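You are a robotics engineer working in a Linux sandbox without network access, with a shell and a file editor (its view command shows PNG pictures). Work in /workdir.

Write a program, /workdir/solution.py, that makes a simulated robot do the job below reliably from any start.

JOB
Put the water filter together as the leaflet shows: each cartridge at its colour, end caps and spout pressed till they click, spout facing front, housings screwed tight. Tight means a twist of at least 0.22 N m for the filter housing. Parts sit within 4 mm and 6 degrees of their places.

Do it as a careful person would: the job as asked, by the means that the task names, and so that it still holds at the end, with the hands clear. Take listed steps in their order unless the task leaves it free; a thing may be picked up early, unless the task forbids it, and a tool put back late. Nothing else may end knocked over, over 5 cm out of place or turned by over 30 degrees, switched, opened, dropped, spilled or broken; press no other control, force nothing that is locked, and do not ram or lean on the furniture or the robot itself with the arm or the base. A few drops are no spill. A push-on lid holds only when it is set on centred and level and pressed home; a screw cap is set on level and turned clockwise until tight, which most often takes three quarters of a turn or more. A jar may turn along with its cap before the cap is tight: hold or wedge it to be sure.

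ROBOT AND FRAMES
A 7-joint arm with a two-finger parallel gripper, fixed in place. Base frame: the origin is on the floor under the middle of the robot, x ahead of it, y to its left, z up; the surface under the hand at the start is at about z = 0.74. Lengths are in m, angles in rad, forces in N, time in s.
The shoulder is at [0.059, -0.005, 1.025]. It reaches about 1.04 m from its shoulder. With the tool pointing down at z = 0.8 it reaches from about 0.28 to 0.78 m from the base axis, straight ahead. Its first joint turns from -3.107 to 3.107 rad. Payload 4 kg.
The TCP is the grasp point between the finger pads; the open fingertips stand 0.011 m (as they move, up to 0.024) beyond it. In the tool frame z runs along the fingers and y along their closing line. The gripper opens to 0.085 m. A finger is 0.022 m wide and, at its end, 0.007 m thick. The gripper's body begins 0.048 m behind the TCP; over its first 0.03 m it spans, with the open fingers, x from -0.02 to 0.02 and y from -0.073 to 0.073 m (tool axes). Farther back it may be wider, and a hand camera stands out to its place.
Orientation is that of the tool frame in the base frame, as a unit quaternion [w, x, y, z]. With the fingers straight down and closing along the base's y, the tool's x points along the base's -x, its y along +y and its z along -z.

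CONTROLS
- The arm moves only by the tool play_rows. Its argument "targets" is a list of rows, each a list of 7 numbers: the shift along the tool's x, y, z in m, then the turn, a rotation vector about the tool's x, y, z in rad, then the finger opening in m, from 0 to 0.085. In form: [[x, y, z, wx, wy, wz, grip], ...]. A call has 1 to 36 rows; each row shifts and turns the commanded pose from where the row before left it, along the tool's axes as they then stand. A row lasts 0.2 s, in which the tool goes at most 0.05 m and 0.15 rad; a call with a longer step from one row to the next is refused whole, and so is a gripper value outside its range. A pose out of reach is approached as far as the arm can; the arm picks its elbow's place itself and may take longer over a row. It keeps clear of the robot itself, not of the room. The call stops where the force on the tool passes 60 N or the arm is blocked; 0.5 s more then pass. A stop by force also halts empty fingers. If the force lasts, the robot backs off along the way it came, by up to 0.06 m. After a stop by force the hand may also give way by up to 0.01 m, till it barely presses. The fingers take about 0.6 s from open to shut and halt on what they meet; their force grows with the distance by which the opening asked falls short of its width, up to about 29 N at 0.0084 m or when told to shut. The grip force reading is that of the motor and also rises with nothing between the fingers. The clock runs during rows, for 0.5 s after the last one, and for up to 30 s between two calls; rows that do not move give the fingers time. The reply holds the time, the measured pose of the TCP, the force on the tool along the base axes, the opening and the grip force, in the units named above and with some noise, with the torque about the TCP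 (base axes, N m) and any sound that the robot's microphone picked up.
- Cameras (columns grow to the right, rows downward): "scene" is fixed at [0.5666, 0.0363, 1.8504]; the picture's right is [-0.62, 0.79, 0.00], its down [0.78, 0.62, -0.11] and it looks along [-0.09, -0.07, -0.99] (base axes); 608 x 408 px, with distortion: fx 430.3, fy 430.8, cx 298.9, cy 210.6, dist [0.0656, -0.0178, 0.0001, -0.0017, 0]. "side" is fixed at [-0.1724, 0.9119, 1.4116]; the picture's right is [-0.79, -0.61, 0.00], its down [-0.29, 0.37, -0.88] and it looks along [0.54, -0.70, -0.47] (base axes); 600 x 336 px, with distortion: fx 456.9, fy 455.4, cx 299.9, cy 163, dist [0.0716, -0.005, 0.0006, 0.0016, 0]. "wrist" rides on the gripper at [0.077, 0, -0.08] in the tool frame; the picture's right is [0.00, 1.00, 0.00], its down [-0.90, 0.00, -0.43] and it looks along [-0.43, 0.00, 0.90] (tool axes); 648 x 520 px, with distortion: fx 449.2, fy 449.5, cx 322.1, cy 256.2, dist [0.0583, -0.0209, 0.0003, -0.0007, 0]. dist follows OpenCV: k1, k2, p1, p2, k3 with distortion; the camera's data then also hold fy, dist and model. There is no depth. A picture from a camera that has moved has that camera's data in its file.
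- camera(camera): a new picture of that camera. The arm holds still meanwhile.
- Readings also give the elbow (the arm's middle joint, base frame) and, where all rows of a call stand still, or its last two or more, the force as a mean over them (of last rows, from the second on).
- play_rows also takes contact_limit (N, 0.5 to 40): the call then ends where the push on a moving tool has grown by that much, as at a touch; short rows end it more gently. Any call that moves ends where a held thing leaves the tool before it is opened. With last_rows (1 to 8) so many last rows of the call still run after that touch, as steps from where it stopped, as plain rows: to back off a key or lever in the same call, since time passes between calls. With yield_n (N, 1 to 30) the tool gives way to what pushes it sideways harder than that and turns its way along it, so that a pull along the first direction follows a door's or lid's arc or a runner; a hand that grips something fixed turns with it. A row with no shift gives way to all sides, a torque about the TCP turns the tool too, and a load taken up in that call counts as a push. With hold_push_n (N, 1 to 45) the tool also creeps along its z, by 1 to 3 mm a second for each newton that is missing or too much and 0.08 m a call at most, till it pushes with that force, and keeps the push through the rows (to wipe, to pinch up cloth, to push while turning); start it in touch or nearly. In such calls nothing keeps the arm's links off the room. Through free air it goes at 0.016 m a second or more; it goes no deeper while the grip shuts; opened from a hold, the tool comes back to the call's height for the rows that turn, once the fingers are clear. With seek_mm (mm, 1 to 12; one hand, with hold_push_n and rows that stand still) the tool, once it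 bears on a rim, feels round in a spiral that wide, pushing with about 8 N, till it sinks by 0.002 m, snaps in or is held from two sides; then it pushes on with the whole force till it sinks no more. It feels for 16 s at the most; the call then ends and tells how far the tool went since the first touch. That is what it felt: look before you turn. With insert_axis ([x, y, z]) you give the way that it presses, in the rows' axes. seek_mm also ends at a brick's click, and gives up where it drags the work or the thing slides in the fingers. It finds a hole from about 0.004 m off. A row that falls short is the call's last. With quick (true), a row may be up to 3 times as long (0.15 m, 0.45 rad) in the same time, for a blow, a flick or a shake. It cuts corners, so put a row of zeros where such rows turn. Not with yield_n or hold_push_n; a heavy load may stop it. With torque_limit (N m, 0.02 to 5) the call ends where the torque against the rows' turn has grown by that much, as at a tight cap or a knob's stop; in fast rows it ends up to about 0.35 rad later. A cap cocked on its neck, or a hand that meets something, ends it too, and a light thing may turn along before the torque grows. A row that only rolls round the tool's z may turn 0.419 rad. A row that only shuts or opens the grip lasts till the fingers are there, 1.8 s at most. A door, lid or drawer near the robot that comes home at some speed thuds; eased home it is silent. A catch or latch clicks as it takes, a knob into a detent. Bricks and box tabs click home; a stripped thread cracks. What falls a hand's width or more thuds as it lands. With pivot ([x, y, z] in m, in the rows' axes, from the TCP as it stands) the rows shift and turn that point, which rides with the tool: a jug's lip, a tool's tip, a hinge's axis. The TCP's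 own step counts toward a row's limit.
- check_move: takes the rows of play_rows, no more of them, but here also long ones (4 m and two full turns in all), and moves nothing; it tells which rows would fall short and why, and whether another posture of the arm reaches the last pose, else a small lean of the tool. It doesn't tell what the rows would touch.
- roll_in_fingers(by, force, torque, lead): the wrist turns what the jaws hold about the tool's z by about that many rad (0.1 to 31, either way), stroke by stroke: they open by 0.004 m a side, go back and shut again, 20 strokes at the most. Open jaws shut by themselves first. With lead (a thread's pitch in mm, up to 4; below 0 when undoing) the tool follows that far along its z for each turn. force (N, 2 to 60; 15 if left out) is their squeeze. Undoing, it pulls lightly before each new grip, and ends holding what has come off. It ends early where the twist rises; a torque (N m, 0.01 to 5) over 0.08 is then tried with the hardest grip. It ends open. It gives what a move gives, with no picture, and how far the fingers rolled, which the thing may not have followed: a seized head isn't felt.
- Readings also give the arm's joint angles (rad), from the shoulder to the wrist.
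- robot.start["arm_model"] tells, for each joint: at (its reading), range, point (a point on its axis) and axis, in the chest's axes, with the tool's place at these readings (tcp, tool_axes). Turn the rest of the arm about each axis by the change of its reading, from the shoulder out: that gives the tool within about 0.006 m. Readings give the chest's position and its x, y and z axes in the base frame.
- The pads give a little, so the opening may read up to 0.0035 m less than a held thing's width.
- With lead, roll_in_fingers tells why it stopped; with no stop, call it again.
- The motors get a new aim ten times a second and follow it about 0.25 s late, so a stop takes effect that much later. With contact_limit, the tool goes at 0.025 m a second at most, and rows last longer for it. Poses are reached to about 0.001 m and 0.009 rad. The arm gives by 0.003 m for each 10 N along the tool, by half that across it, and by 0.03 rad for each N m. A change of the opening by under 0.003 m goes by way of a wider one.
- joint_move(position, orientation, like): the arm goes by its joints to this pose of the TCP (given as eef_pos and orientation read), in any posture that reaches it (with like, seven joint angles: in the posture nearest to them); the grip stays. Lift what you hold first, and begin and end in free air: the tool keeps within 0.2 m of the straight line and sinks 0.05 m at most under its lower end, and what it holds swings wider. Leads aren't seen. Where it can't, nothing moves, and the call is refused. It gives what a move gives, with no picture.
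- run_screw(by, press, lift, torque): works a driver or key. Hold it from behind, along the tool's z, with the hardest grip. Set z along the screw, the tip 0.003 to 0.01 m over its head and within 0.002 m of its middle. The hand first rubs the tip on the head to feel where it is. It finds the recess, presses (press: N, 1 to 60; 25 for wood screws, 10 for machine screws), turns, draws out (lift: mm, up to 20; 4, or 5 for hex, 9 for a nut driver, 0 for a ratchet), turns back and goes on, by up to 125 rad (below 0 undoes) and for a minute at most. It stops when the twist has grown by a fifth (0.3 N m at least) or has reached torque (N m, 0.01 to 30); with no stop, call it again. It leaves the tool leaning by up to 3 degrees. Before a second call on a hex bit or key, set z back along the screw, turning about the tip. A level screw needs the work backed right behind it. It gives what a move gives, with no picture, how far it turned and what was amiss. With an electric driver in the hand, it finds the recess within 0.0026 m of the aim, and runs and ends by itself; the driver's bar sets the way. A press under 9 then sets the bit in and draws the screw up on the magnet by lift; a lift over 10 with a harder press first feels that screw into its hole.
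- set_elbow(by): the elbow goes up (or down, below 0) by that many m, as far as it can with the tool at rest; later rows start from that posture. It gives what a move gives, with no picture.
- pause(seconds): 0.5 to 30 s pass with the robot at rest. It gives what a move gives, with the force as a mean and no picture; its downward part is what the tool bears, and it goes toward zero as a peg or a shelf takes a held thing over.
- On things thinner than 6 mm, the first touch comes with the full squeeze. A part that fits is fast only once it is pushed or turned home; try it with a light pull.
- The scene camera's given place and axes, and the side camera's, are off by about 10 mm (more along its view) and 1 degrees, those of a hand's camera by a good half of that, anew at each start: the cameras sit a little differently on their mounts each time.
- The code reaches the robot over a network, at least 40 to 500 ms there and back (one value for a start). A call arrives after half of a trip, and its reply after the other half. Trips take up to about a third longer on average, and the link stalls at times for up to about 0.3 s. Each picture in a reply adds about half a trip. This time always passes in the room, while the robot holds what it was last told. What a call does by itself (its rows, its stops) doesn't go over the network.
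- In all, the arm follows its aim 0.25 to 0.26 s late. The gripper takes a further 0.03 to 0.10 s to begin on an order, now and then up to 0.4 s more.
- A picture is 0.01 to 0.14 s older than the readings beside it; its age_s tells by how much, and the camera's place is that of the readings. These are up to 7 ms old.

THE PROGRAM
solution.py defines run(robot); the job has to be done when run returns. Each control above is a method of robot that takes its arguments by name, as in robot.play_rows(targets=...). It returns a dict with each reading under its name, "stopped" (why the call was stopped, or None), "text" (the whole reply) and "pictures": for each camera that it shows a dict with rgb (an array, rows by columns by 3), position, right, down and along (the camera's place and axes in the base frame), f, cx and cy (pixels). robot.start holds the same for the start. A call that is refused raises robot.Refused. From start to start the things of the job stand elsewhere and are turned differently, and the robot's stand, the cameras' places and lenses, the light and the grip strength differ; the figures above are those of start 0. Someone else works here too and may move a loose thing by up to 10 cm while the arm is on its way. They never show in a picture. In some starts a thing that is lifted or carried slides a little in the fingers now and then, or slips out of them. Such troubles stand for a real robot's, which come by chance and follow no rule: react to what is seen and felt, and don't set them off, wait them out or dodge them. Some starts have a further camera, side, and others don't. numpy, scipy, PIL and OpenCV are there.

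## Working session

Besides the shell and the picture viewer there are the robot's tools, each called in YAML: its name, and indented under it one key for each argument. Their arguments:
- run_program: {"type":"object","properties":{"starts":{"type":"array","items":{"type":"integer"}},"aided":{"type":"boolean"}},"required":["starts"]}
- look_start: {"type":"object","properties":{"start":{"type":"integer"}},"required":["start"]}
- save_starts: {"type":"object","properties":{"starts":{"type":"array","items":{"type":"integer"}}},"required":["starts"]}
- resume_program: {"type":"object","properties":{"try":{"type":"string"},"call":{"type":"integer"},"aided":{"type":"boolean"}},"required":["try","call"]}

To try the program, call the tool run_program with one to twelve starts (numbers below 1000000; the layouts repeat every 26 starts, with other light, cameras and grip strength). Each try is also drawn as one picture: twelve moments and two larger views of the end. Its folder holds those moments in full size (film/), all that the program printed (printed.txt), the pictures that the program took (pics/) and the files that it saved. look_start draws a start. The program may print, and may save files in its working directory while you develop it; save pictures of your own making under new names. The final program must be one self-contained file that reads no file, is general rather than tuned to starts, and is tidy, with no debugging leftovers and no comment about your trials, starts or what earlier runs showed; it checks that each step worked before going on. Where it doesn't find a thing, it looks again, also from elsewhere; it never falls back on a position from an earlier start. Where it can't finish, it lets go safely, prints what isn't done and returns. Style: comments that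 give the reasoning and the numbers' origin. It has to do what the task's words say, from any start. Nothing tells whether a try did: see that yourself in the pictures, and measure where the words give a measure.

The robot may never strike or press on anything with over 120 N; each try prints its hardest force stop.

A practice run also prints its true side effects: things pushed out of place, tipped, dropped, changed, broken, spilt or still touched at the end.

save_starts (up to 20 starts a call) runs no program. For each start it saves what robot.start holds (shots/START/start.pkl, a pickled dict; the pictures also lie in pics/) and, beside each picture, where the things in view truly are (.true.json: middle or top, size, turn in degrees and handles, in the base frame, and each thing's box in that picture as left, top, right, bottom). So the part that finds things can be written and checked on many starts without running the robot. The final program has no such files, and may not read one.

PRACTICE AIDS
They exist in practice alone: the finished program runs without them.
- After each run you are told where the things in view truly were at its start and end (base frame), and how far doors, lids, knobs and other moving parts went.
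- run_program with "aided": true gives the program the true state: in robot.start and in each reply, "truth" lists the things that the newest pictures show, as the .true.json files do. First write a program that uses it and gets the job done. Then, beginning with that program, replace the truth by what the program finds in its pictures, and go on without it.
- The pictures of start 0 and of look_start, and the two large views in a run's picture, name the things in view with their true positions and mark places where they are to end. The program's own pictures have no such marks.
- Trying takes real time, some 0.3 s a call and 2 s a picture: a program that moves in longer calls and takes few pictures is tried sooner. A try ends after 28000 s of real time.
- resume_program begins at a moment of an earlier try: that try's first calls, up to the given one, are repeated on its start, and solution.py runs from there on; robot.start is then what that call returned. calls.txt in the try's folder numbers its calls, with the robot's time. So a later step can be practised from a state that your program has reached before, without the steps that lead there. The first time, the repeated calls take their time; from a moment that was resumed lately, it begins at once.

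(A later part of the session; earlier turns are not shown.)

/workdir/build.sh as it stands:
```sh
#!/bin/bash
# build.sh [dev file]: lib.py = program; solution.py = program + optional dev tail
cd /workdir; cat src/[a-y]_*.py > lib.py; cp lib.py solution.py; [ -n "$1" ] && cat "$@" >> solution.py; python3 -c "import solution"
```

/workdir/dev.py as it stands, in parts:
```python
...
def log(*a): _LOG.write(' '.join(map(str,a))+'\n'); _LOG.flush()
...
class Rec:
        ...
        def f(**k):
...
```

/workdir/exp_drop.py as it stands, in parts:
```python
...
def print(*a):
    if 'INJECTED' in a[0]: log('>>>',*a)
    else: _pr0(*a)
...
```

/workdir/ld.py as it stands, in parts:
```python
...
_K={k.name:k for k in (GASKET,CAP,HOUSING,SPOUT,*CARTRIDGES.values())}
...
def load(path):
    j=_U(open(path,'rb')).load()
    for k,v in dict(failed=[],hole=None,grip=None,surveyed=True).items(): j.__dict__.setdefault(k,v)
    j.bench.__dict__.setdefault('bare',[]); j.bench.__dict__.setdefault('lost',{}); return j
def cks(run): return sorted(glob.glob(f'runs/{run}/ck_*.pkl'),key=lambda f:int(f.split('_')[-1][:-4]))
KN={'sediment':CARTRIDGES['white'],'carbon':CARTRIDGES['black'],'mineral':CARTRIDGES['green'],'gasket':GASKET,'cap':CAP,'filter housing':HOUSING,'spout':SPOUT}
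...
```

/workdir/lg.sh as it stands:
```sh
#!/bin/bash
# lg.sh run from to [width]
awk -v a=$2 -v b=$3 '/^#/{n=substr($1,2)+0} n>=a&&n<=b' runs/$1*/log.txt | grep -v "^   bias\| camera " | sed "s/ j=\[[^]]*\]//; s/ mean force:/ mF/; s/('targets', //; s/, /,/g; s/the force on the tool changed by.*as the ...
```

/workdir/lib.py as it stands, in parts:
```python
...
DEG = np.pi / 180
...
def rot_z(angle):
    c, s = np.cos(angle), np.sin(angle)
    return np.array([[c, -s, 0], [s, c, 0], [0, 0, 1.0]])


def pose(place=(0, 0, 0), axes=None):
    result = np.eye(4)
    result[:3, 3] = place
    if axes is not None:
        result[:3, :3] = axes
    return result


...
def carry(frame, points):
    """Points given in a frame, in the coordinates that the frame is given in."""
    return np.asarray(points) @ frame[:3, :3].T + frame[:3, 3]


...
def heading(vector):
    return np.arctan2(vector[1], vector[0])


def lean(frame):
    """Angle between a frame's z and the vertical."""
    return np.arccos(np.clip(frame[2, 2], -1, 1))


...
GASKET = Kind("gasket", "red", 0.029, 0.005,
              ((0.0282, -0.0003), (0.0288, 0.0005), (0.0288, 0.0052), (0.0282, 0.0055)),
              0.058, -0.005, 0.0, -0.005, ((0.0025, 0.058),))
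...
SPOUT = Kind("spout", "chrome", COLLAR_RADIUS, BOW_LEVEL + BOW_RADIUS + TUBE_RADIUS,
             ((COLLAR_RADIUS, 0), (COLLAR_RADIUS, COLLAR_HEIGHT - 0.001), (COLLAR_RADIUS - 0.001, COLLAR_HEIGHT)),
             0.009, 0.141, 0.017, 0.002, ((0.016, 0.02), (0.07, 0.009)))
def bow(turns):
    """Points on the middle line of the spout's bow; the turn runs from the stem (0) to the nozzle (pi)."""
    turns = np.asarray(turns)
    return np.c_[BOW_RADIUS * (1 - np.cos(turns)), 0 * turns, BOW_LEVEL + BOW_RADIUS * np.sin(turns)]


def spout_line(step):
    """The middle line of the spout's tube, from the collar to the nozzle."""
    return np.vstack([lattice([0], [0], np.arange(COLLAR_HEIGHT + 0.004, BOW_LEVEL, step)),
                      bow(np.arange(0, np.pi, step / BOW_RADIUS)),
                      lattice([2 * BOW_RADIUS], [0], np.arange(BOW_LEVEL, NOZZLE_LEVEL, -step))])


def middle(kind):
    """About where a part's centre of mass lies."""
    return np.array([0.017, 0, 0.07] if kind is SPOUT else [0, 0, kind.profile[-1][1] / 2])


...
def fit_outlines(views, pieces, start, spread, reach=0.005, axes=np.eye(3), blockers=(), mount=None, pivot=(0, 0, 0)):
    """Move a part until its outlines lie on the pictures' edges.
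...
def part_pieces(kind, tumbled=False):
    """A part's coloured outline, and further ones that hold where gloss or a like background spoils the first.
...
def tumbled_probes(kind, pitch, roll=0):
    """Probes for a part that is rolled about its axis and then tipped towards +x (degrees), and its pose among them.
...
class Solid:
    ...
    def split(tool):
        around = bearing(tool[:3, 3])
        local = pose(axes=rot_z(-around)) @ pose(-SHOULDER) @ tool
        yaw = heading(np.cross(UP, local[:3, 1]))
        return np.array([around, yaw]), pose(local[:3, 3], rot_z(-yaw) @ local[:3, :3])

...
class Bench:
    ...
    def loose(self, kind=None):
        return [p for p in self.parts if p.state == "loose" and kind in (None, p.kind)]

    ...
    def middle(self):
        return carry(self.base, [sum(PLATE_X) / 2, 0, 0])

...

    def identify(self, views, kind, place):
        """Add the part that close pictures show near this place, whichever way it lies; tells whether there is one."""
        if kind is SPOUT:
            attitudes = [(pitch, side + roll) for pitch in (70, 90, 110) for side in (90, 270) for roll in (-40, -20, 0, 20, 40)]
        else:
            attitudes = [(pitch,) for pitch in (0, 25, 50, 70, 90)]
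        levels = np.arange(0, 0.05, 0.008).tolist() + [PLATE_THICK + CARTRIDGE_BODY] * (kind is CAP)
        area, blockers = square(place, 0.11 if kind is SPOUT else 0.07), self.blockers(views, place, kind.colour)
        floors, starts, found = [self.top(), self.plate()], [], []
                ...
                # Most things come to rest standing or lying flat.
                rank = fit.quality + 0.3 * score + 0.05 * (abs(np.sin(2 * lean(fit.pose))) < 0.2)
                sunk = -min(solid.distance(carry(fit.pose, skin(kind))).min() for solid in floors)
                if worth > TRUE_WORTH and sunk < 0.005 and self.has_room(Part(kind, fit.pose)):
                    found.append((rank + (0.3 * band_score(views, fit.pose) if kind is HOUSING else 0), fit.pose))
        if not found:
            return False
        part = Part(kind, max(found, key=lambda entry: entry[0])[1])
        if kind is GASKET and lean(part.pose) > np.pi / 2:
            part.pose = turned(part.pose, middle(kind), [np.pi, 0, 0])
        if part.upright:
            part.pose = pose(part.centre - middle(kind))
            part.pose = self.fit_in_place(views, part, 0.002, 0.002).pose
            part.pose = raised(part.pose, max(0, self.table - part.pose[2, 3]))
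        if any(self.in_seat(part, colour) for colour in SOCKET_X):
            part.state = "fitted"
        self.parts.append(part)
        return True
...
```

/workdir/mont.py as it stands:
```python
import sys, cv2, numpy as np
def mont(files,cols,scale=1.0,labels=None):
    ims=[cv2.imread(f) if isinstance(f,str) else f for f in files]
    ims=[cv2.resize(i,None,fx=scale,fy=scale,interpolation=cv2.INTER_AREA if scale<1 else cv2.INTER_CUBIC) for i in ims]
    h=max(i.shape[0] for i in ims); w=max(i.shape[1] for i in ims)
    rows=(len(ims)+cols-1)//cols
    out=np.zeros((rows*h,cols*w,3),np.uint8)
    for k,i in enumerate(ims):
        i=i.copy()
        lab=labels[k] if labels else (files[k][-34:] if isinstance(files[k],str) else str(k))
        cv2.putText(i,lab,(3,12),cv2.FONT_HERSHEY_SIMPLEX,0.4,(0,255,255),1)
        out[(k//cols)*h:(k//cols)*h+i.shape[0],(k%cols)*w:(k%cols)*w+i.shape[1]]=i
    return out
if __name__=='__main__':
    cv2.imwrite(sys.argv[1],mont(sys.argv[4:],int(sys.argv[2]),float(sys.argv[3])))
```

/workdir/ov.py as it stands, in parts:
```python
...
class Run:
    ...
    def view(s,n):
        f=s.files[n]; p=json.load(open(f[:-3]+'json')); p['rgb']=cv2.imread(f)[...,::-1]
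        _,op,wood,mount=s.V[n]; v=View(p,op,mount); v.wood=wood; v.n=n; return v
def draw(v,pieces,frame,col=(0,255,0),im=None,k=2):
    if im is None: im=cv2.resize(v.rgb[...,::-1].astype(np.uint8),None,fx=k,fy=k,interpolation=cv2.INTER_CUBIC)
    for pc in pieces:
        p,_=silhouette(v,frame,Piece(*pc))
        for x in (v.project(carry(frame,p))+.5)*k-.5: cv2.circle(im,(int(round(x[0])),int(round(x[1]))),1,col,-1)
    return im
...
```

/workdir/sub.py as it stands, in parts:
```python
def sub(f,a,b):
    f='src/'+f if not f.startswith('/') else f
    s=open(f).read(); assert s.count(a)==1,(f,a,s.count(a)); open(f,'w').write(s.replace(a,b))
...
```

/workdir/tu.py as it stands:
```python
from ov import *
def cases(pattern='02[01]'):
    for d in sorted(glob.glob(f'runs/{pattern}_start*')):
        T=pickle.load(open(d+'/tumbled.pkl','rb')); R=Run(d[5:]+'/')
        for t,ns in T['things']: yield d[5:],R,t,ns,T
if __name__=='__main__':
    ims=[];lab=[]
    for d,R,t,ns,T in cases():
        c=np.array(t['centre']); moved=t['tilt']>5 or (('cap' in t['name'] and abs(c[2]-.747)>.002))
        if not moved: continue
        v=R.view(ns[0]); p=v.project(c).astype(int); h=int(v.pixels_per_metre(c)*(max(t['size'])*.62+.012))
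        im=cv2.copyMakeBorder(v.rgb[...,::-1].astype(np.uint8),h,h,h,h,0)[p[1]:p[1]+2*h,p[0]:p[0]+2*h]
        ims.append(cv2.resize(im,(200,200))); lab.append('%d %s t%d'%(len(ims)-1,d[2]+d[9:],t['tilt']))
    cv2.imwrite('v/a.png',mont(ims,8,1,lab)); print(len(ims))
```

```bash
cd /workdir && cat ov.py; python3 ov.py 024_start5 27 28 26 && cp v/a.png v/b.png; python3 ov.py 024_start12 27 28
```

```text
"""ov.py run fit... : overlay fits"""
from lib import *
import pickle,json,glob,sys
from mont import mont
class Run:
    def __init__(s,run):
        s.d=glob.glob(f'runs/{run}'+('' if run[-1]=='/' else '*'))[0]; V,s.fits=pickle.load(open(s.d+'/fits.pkl','rb')); s.V={v[0]:v for v in V}
        s.files=sorted(glob.glob(s.d+'/pics/*_wrist.png'),key=lambda f:int(f.split('/')[-1].split('_')[0]))
        s.files=dict(zip([v[0] for v in V][::-1],s.files[::-1]))
    def view(s,n):
        f=s.files[n]; p=json.load(open(f[:-3]+'json')); p['rgb']=cv2.imread(f)[...,::-1]
        _,op,wood,mount=s.V[n]; v=View(p,op,mount); v.wood=wood; v.n=n; return v
def draw(v,pieces,frame,col=(0,255,0),im=None,k=2):
    if im is None: im=cv2.resize(v.rgb[...,::-1].astype(np.uint8),None,fx=k,fy=k,interpolation=cv2.INTER_CUBIC)
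    for pc in pieces:
        p,_=silhouette(v,frame,Piece(*pc))
        for x in (v.project(carry(frame,p))+.5)*k-.5: cv2.circle(im,(int(round(x[0])),int(round(x[1]))),1,col,-1)
    return im
if __name__=='__main__':
    R=Run(sys.argv[1]); ims=[]
    for a in sys.argv[2:]:
        if a[0]=='p': ims.append(cv2.resize(R.view(int(a[1:])).rgb[...,::-1].astype(np.uint8),None,fx=2,fy=2)); continue
        f=R.fits[int(a)]; v=R.view(f['views'][0]); ims.append(draw(v,f['pieces'],f['fit']))
    n=len(ims); c=1 if n==1 else 2 if n<=4 else 3 if n<=9 else 4
    cv2.imwrite('v/a.png',mont(ims,c,{1:1,2:.6,3:.4,4:.3}[c],sys.argv[2:]))
```

View /workdir/v/b.png

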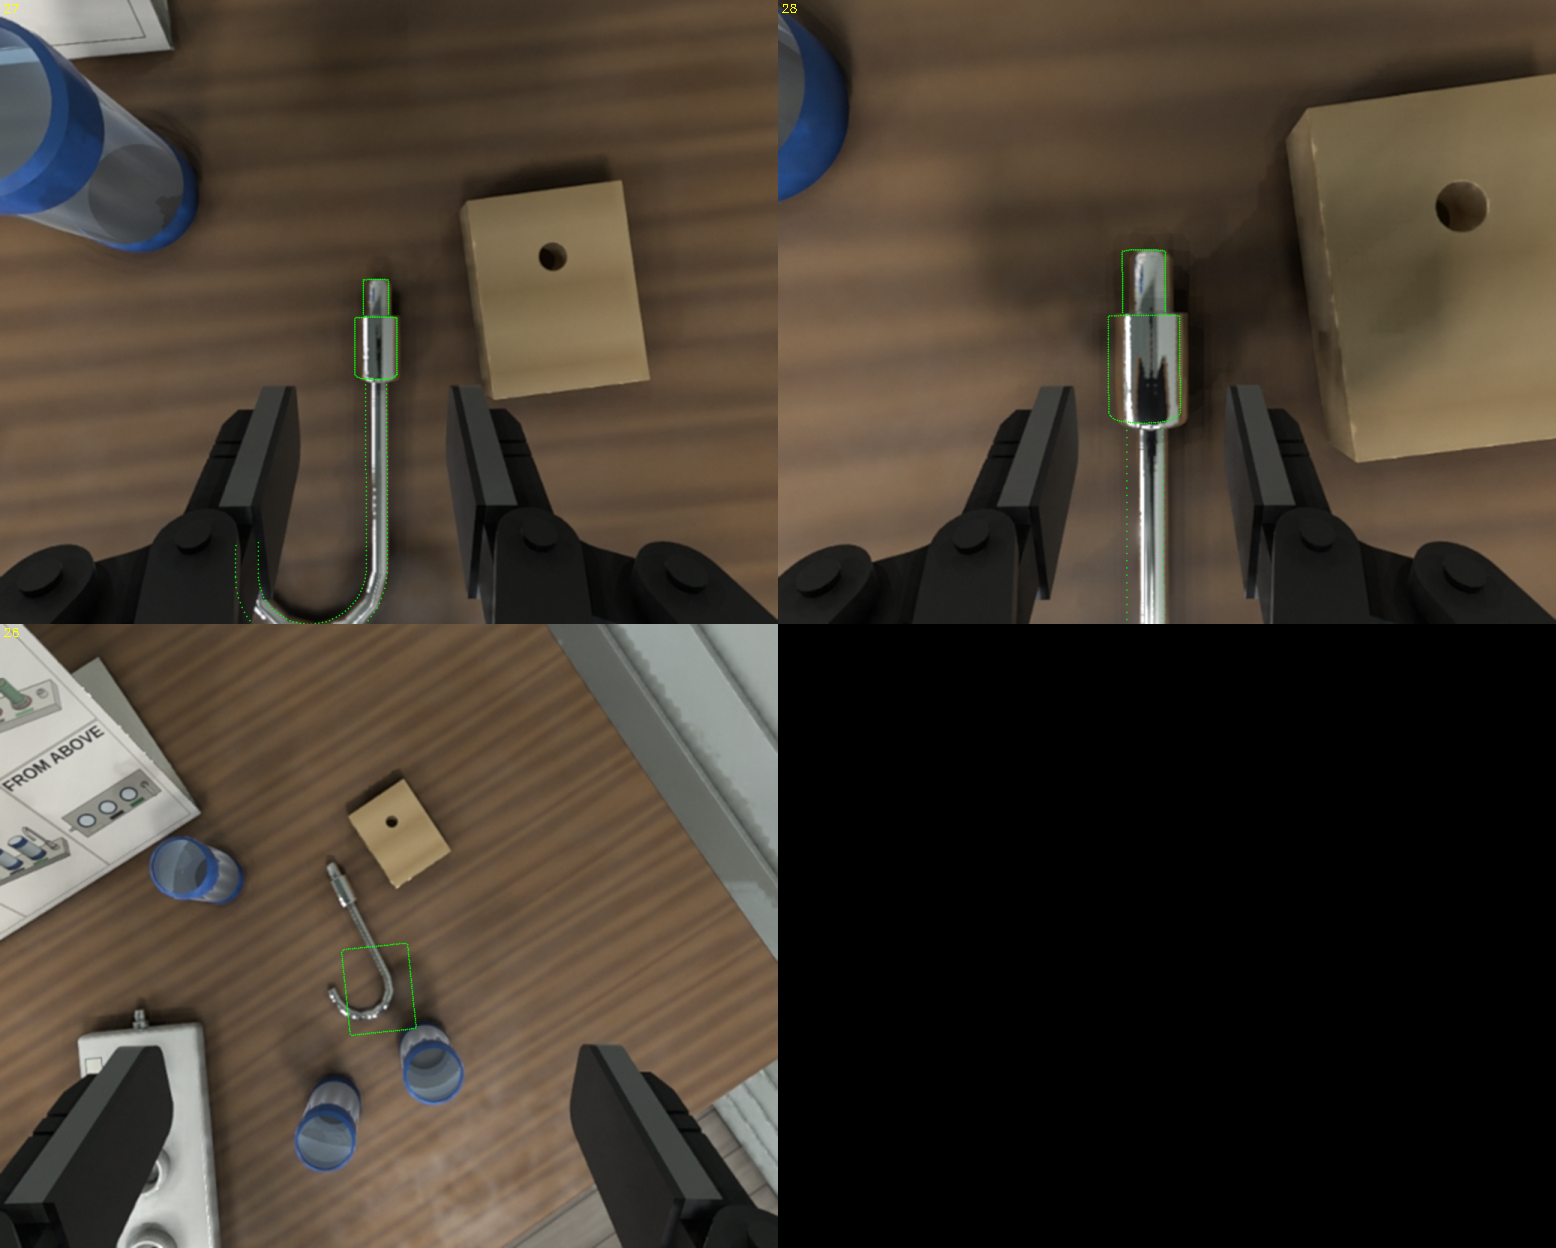

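View /workdir/v/a.png

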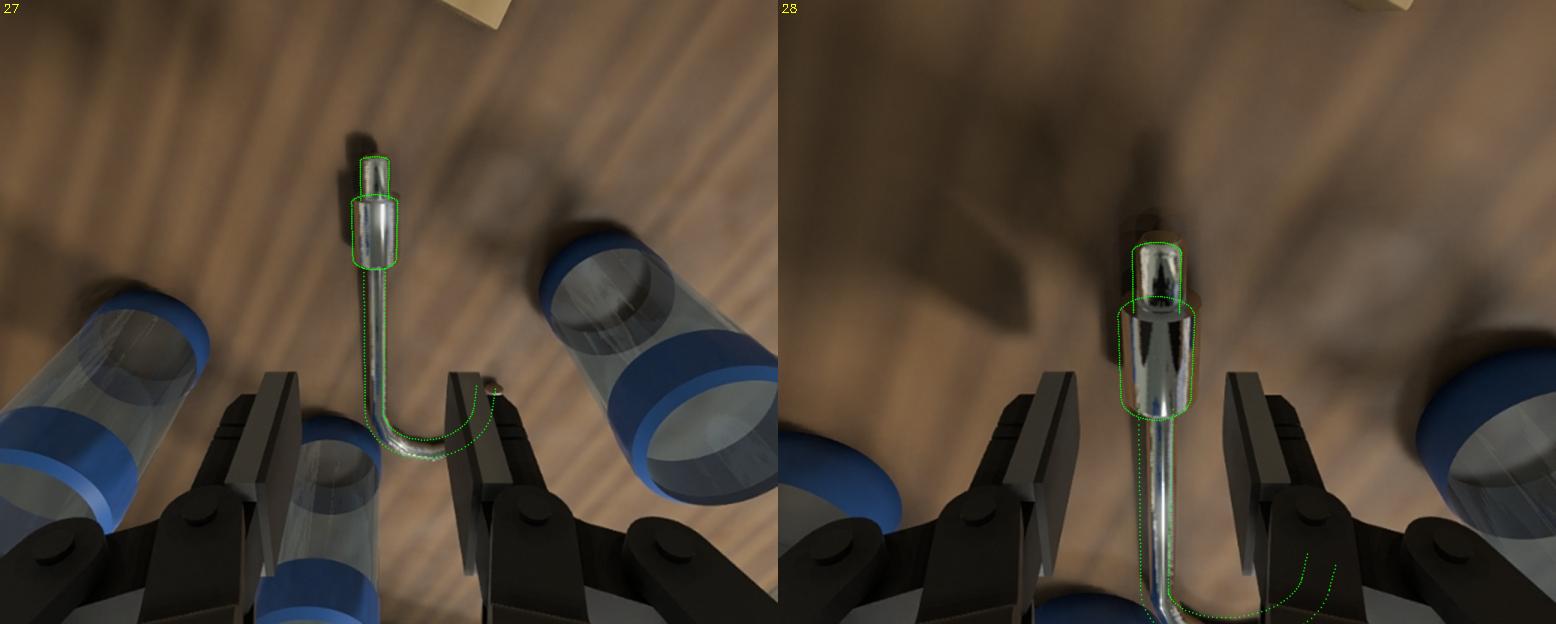

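```bash
cd /workdir && cat ld.py; cat sub.py; for s in 5 15 12 9 3; do echo start $s; grep -h "^TRUTH" runs/024_start$s/log.txt | tail -1 | grep -o "('filter spout[^)]*)"; ls runs/024_start$s | grep ck_ | tr '\n' ' '; echo; grep "camera look<look_at<close_views\|identify" runs/024_start$s/log.txt | awk '{printf "%s ", $1} END{print ""}'; done
```

```text
"""load a checkpoint's bench offline"""
from tu import *
import lib
_K={k.name:k for k in (GASKET,CAP,HOUSING,SPOUT,*CARTRIDGES.values())}
class _U(pickle.Unpickler):
    def persistent_load(s,i): return None if i=='robot' else getattr(lib,i[4:]) if i.startswith('cls:') else _K[i]
def load(path):
    j=_U(open(path,'rb')).load()
    for k,v in dict(failed=[],hole=None,grip=None,surveyed=True).items(): j.__dict__.setdefault(k,v)
    j.bench.__dict__.setdefault('bare',[]); j.bench.__dict__.setdefault('lost',{}); return j
def cks(run): return sorted(glob.glob(f'runs/{run}/ck_*.pkl'),key=lambda f:int(f.split('_')[-1][:-4]))
KN={'sediment':CARTRIDGES['white'],'carbon':CARTRIDGES['black'],'mineral':CARTRIDGES['green'],'gasket':GASKET,'cap':CAP,'filter housing':HOUSING,'spout':SPOUT}
def kind_of(n): return next(k for w,k in KN.items() if w in n)
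def sub(f,a,b):
    f='src/'+f if not f.startswith('/') else f
    s=open(f).read(); assert s.count(a)==1,(f,a,s.count(a)); open(f,'w').write(s.replace(a,b))
def between(f,a,b,new):
    f='src/'+f; s=open(f).read(); i=s.index(a); j=s.index(b,i) if b else len(s); open(f,'w').write(s[:i]+new+s[j:])
A,B,C,D,E,F,G,H,I='a_geo.py b_parts.py c_see.py d_room.py e_arm.py f_bench.py g_find.py h_handle.py i_steps.py'.split()
start 5
('filter spout', [0.559, -0.303, 0.748], 92, -23.0)
ck_129.pkl ck_139.pkl ck_177.pkl ck_183.pkl ck_23.pkl ck_41.pkl ck_80.pkl ck_89.pkl 
identify identify identify 
start 15
('filter spout', [0.556, -0.385, 0.748], 92, -158.0)
ck_130.pkl ck_140.pkl ck_178.pkl ck_182.pkl ck_24.pkl ck_42.pkl ck_82.pkl ck_92.pkl 
identify identify identify 
start 12
('filter spout', [0.482, -0.298, 0.748], 92, 129.0)
ck_126.pkl ck_135.pkl ck_175.pkl ck_181.pkl ck_23.pkl ck_42.pkl ck_78.pkl ck_87.pkl 
identify identify identify 
start 9
('filter spout', [0.614, -0.397, 0.748], 92, 162.0)
ck_105.pkl ck_24.pkl ck_42.pkl ck_81.pkl ck_84.pkl ck_93.pkl ck_96.pkl 
identify 
start 3
('filter spout', [0.579, -0.392, 0.757], 64, -93.0)
ck_109.pkl ck_118.pkl ck_154.pkl ck_161.pkl ck_197.pkl ck_212.pkl ck_23.pkl ck_42.pkl 
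identify identify identify identify identify identify 
```

```bash
cd /workdir && cat tu.py; cat > ti.py <<'EOF'
"""ti.py run [kindword]: redo the identify calls offline, compare with the truth"""
import os; os.environ['OMP_NUM_THREADS']='1'
from ld import *
from ov import Run,draw
from mont import mont
import sys,re,ast
from multiprocessing import Pool
def cases(run,word=''):
    out=[]
    for d in sorted(glob.glob(f'runs/{run}*')):
        n=0; truth=None; cams=[]
        for l in open(d+'/log.txt'):
            if l.startswith('#'):
                n=int(l.split()[0][1:])
                if ' camera look' in l: cams.append(n)
            if l.startswith('TRUTH '): truth=ast.literal_eval(l[6:])
            m=re.match(r'   identify (.*) near (\[.*?\]): (.*)',l)
            if m and word in m.group(1): out.append((d[5:],n,m.group(1),np.array(eval(m.group(2)))/1000,cams[-3:],truth,m.group(3)))
    return out
def one(c):
    run,n,name,place,cams,truth,old=c
    ck=[f for f in cks(run) if int(f.split('_')[-1][:-4])<n][-1]; j=load(ck); b=j.bench; kind=_K[name]
    for p in b.loose(kind):
        if np.linalg.norm(p.centre-place)<.05: b.parts.remove(p)
    R=Run(run+'/'); views=[R.view(k) for k in cams]
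    ok=b.identify(views,kind,place); T=[t for t in truth or [] if any(w in t[0] and k is kind for w,k in KN.items()) and 'rest' not in t[0] and 'block' not in t[0]]
    T=min(T,key=lambda t:np.linalg.norm(t[1]-place)) if T else None
    s='%s #%d %s'%(run,n,name)
    if ok:
        p=b.parts[-1]; c=carry(p.pose,[.028,0,.0675] if kind is SPOUT else [0,0,kind.height/2])
        s+=' c=%s L%.0f roll%.0f'%(np.round(c*1000).tolist(),lean(p.pose)/DEG,np.arcsin(p.pose[2,0])/DEG)
        if T: s+=' err=%s trueL=%s'%(np.round((c-T[1])*1000).tolist(),T[2])
        im=[draw(v,part_pieces(kind,True),p.pose) for v in views]
    else:
        s+=' NOT FOUND; true %s'%(T,); im=[draw(v,[],np.eye(4)) for v in views]
    cv2.imwrite('v/id_%s_%d.png'%(run,n),mont(im,3,.4,['%s %d'%(run,n),'','']))
    return s
if __name__=='__main__':
    from ld import _K
    with Pool(2) as p:
        for s in p.imap(one,cases(*sys.argv[1:])): print(s,flush=True)
EOF
python3 - <<'EOF'
from sub import *
sub(F,'''        if kind is GASKET and lean(part.pose) > np.pi / 2:
''','''        if kind is SPOUT and abs(carry(part.pose, spout_line(0.02))[:, 2] - self.table).max() < 0.025:
            part.pose = self.laid_flat(views, part.pose)
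        if kind is GASKET and lean(part.pose) > np.pi / 2:
''')
sub(F,'''    def identify(self, views, kind, place):''','''    def laid_flat(self, views, frame):
        """Chrome tells its height badly, but a spout that lies on the table has only one: on its collar and its bow."""
        flat = tumbled_probes(SPOUT, 92, 90 if frame[2, 1] > 0 else 270)[1]
        start = pose(np.r_[carry(frame, middle(SPOUT))[:2], self.table], rot_z(heading(frame[:, 2]))) @ flat
        return fit_outlines(views, part_pieces(SPOUT), start, [0.004, 0.004, 0, 0, 0, 0.05], 0.004, pivot=middle(SPOUT)).pose

    def identify(self, views, kind, place):''')
EOF
./build.sh; time python3 ti.py 024
```

```text
from ov import *
def cases(pattern='02[01]'):
    for d in sorted(glob.glob(f'runs/{pattern}_start*')):
        T=pickle.load(open(d+'/tumbled.pkl','rb')); R=Run(d[5:]+'/')
        for t,ns in T['things']: yield d[5:],R,t,ns,T
if __name__=='__main__':
    ims=[];lab=[]
    for d,R,t,ns,T in cases():
        c=np.array(t['centre']); moved=t['tilt']>5 or (('cap' in t['name'] and abs(c[2]-.747)>.002))
        if not moved: continue
        v=R.view(ns[0]); p=v.project(c).astype(int); h=int(v.pixels_per_metre(c)*(max(t['size'])*.62+.012))
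        im=cv2.copyMakeBorder(v.rgb[...,::-1].astype(np.uint8),h,h,h,h,0)[p[1]:p[1]+2*h,p[0]:p[0]+2*h]
        ims.append(cv2.resize(im,(200,200))); lab.append('%d %s t%d'%(len(ims)-1,d[2]+d[9:],t['tilt']))
    cv2.imwrite('v/a.png',mont(ims,8,1,lab)); print(len(ims))
024_start12 #78 spout c=[484.0, -297.0, 748.0] L92 roll-0 err=[2.0, 1.0, -0.0] trueL=92
024_start12 #126 spout c=[483.0, -297.0, 748.0] L92 roll-0 err=[1.0, 1.0, -0.0] trueL=92
024_start12 #175 spout c=[484.0, -297.0, 748.0] L92 roll-0 err=[2.0, 1.0, -0.0] trueL=92
024_start15 #82 spout c=[558.0, -386.0, 748.0] L92 roll-0 err=[2.0, -1.0, 0.0] trueL=92
024_start15 #130 spout c=[558.0, -386.0, 748.0] L92 roll-0 err=[2.0, -1.0, 0.0] trueL=92
024_start15 #178 spout c=[558.0, -386.0, 748.0] L92 roll-0 err=[2.0, -1.0, 0.0] trueL=92
024_start3 #82 spout NOT FOUND; true ('filter spout', [0.579, -0.392, 0.757], 64, -93.0)
024_start3 #91 spout NOT FOUND; true ('filter spout', [0.579, -0.392, 0.757], 64, -93.0)
024_start3 #100 spout NOT FOUND; true ('filter spout', [0.579, -0.392, 0.757], 64, -93.0)
024_start3 #109 spout NOT FOUND; true ('filter spout', [0.579, -0.392, 0.757], 64, -93.0)
024_start3 #154 spout c=[606.0, -389.0, 804.0] L63 roll63 err=[27.0, 3.0, 47.0] trueL=64
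024_start3 #197 spout c=[581.0, -389.0, 753.0] L64 roll-64 err=[2.0, 3.0, -4.0] trueL=64
024_start5 #80 spout c=[559.0, -302.0, 748.0] L92 roll0 err=[-0.0, 1.0, 0.0] trueL=92
024_start5 #129 spout c=[559.0, -301.0, 748.0] L92 roll0 err=[0.0, 2.0, 0.0] trueL=92
024_start5 #177 spout c=[559.0, -302.0, 748.0] L92 roll0 err=[0.0, 1.0, 0.0] trueL=92
024_start9 #81 spout c=[614.0, -396.0, 748.0] L92 roll-0 err=[0.0, 1.0, 0.0] trueL=92
real	1m32.611s
user	3m1.007s
sys	0m0.680s
```

```bash
cd /workdir && python3 -c "
import cv2,numpy as np
cv2.imwrite('v/a.png',np.vstack([cv2.imread('v/id_024_start3_%d.png'%n) for n in (82,154,197)]))"
```

```text
(no output)
```

View /workdir/v/a.png

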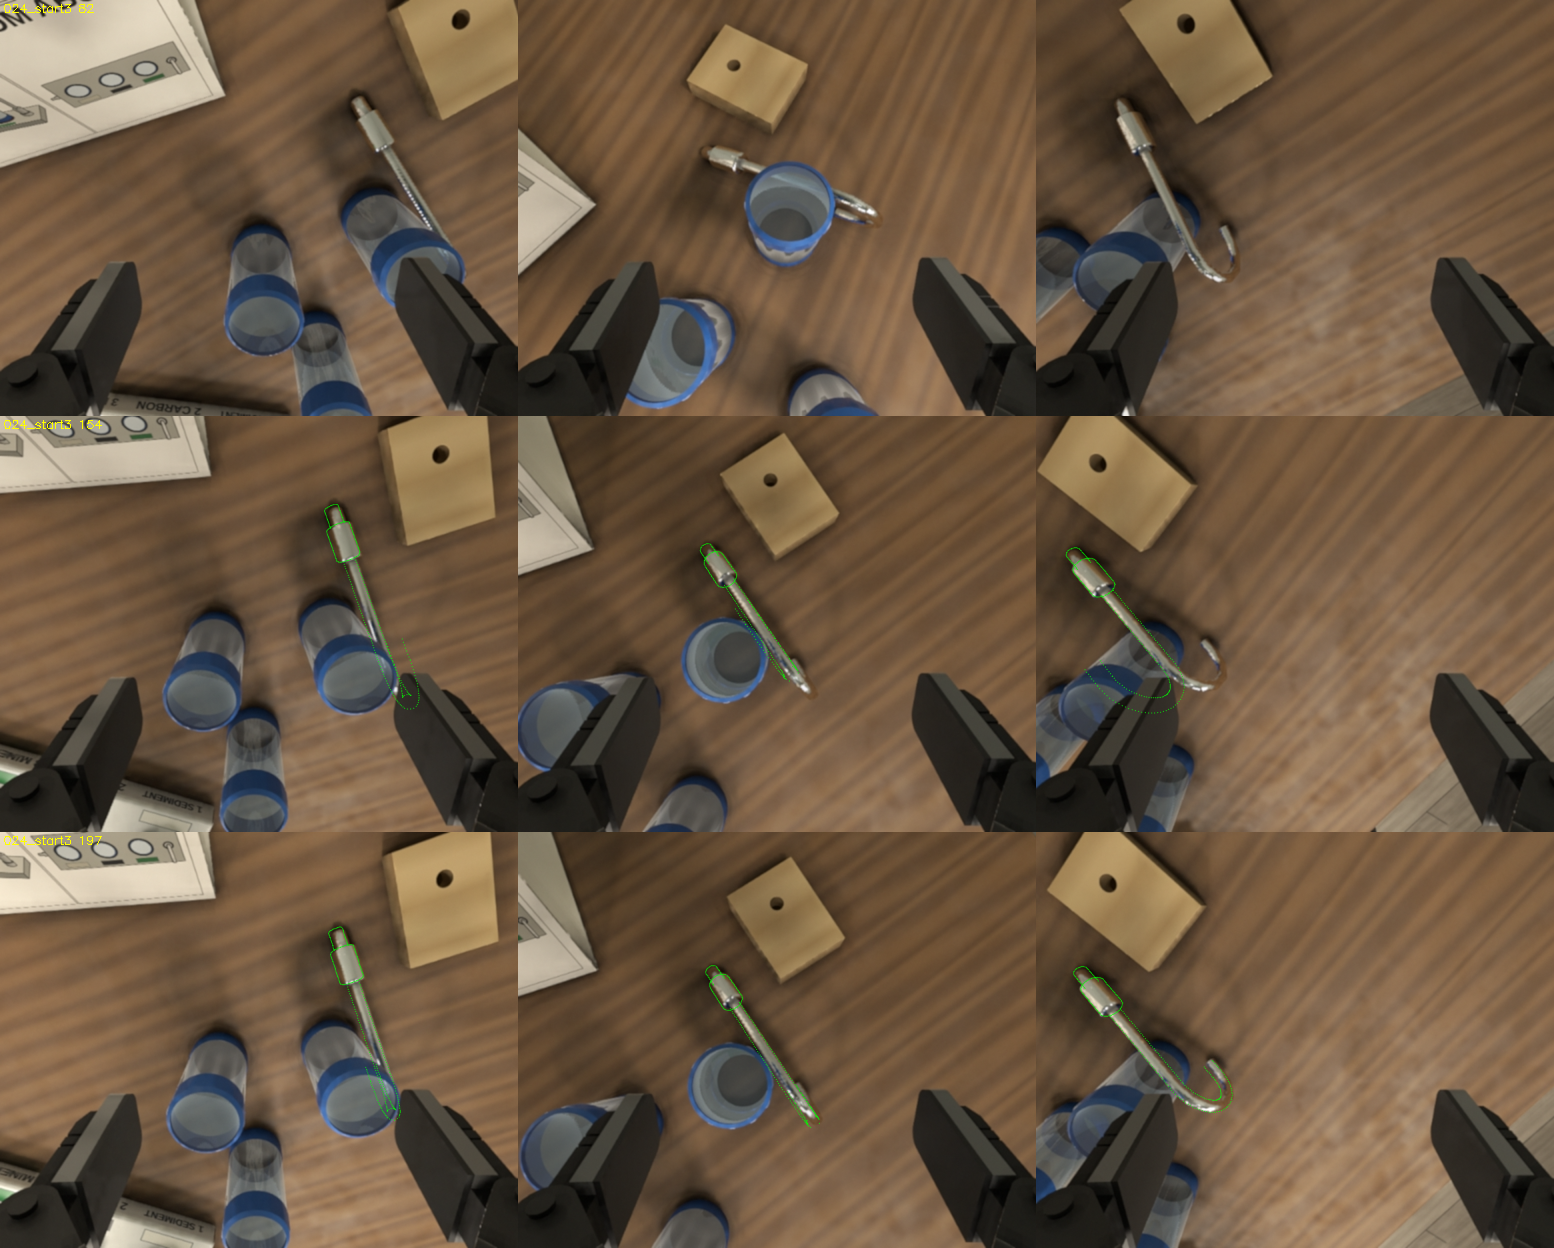

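```bash
cd /workdir && ./lg.sh 024_start3 206 222 260 | grep -v "^STOCK\|^TRUTH"; python3 ov.py 024_start3 p210 $(grep "fit_base<check_base" runs/024_start3/log.txt | tail -1 | awk '{print $2}')
```

```text
   fit 64 fit_in_place<refit chrome q=0.26 seen=0.81 at=[650.4,-397.6,749.1] d=[0.3,-0.1,0.0] r=[0.0,0.0,0.0] 
#207 398.3  feel<take<pick [23),('contact_limit',4)] p=[636.3,-397.3,770.2] F=[-0.1,0.5,-0.9] M=[0.0,-0.03,-0.02] w=33.4/0  OFF [0.4,-0.8,-1.2]
#208 399.4  hold_still<set_fingers<grasp 1 p=[636.3,-397.5,770.5] F=[-0.3,1.2,0.2] M=[0.0,0.0,-0.01] w=24.6/0 mF [-0.2,0.11,0.25] OFF [0.4,-1.0,-0.9]
#209 400.4  hold_still<set_fingers<grasp 1 p=[636.3,-397.4,770.5] F=[-0.3,-0.3,0.5] M=[-0.01,0.05,-0.05] w=19.5/29 mF [-0.12,-0.04,-0.02] OFF [0.4,-0.9,-0.9]
#210 401.2  hold_still<look<look 1 p=[636.3,-397.4,770.5] F=[-0.2,-0.5,-0.1] M=[0.0,0.04,0.0] w=19.5/29 mF [0.0,0.16,0.46] OFF [0.4,-0.9,-0.9]
#212 403.0  move<pick<_pk 5 p=[636.1,-395.9,792.5] F=[-0.9,0.2,-0.9] M=[0.0,-0.02,0.0] w=19.5/29  OFF [0.2,0.6,1.1]
>>> spout: there is no clear way for the hand
=== checkpoint spout call 212
#213 406.6  feel<stand_clear<finish [7),('contact_limit',5)] p=[635.5,-396.9,811.7] F=[-0.1,0.0,-0.7] M=[-0.02,-0.04,0.02] w=19.5/29  OFF [-0.6,-1.0,-0.8]
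#214 409.2  move<stand_clear<finish 10 p=[623.4,-389.2,930.4] F=[0.5,0.2,-0.8] M=[0.01,-0.03,-0.01] w=19.5/29  OFF [-0.8,-1.4,-0.2]
#215 410.8  move<travel<line_up 2 p=[623.1,-388.1,933.3] F=[0.1,-0.5,-0.7] M=[-0.01,-0.04,-0.02] w=19.5/29  OFF [-0.3,-0.5,0.2]
#216 418.8  move<travel<line_up 36 p=[590.9,64.7,933.0] F=[0.1,-0.5,-1.1] M=[-0.01,-0.01,0.03] w=19.5/28 
#217 420.8  move<travel<line_up 7 p=[575.0,91.5,933.5] F=[-0.7,0.0,0.5] M=[-0.03,0.01,0.0] w=19.5/29  OFF [0.8,0.1,0.3]
#218 422.4  move<travel<line_up 5 p=[574.1,91.3,857.3] F=[0.3,1.0,-1.1] M=[0.01,0.02,-0.04] w=19.5/29  OFF [-0.1,-0.1,-0.9]
#219 423.2  hold_still<look<look 1 p=[573.9,91.4,857.3] F=[-0.3,0.4,-0.2] M=[-0.01,0.0,-0.03] w=19.5/29 mF [0.0,-0.08,-0.64] OFF [-0.3,0.0,-0.7]
   check_hold spout False held=[14.1,0.0,21.1] L0.4 (0.0s)
   fit 65 fit_base<check_base grey q=0.27 seen=0.37 at=[474.1,-23.1,767.4] d=[0.8,-0.9,0.0] r=[0.0,0.0,-0.19] 
>>> on leaving: the base is not where it was
#221 425.5  feel<stand_clear<finish [7),('contact_limit',5)] p=[575.2,91.1,878.4] F=[-0.2,0.8,-1.4] M=[0.03,0.02,-0.03] w=19.5/29  OFF [1.3,-0.3,1.1]
#222 427.3  move<stand_clear<finish 6 p=[574.4,90.8,938.3] F=[-0.3,0.3,0.3] M=[0.03,0.06,0.01] w=19.5/29  OFF [0.5,-0.6,0.2]Traceback (most recent call last):
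  File "/workdir/ov.py", line 22, in <module>
    if a[0]=='p': ims.append(cv2.resize(R.view(int(a[1:])).rgb[...,::-1].astype(np.uint8),None,fx=2,fy=2)); continue
                                        ~~~~~~^^^^^^^^^^^^
  File "/workdir/ov.py", line 11, in view
    f=s.files[n]; p=json.load(open(f[:-3]+'json')); p['rgb']=cv2.imread(f)[...,::-1]
      ~~~~~~~^^^
KeyError: 210
```

View /workdir/v/a.png

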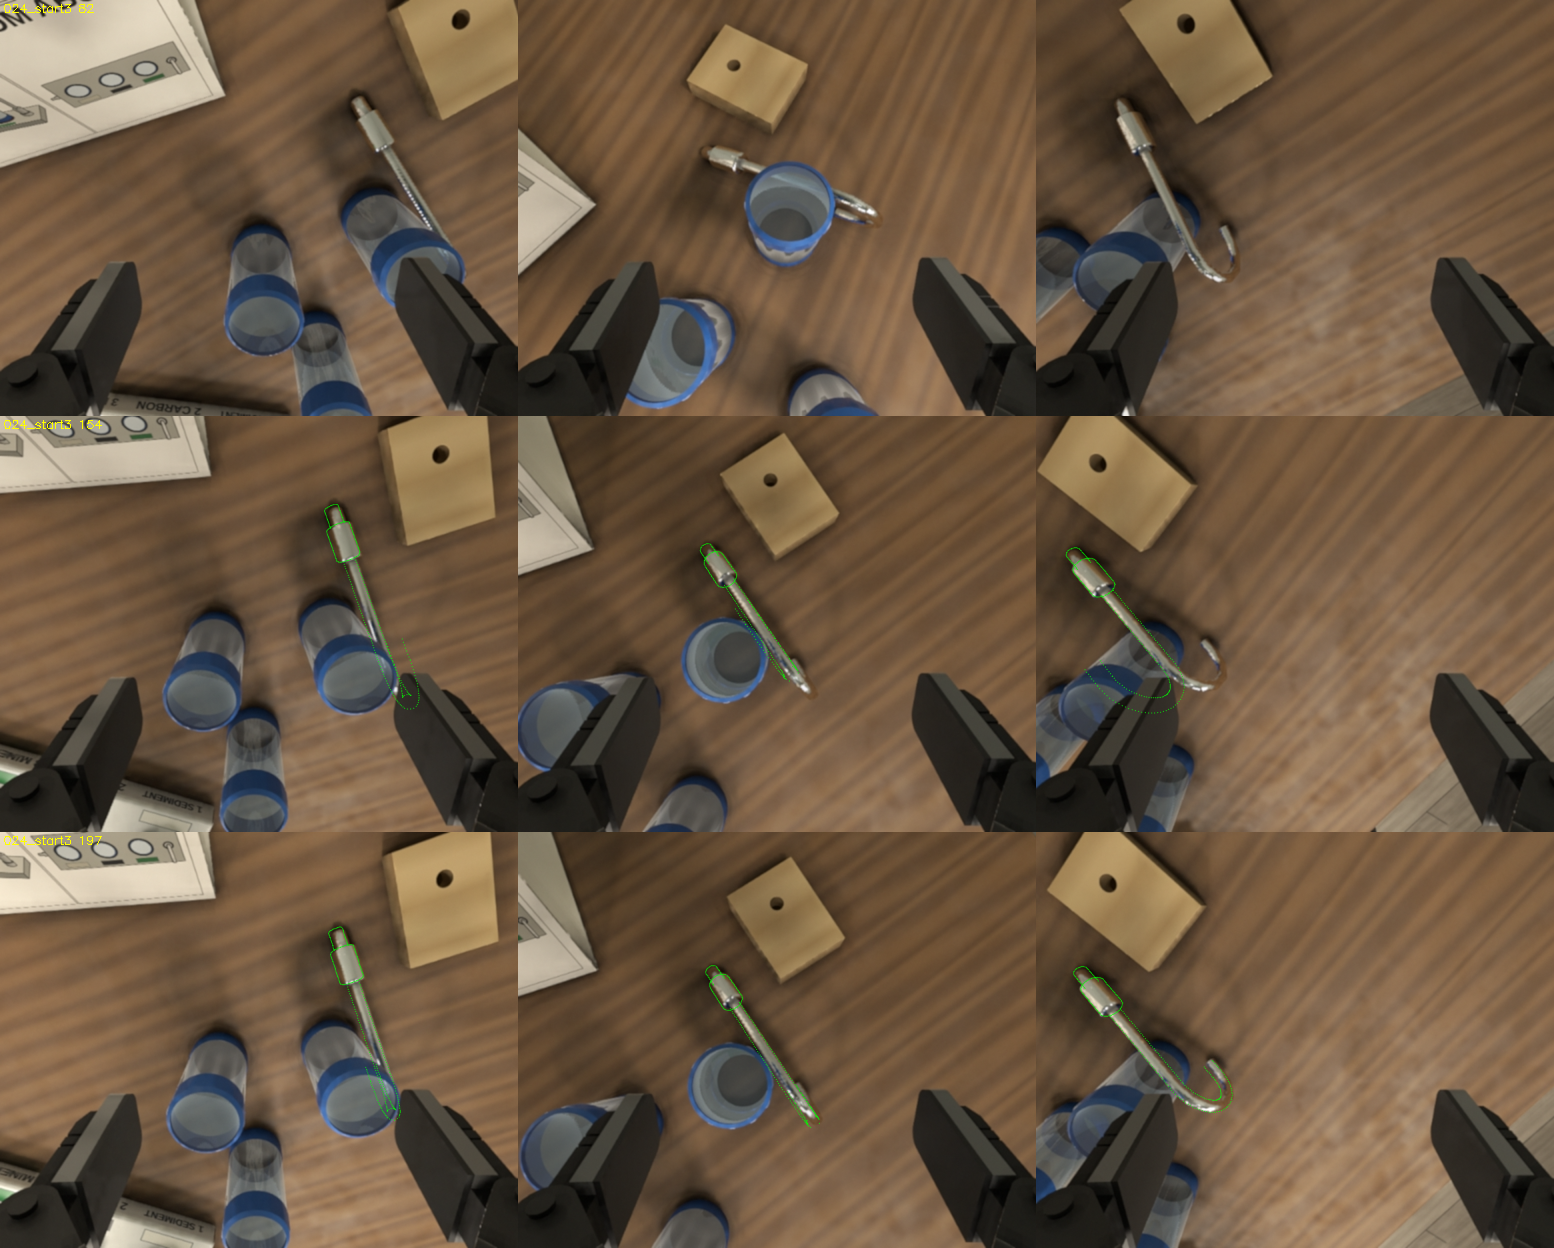

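```bash
cd /workdir && python3 ov.py 024_start3 p211 65
```

```text
(no output)
```

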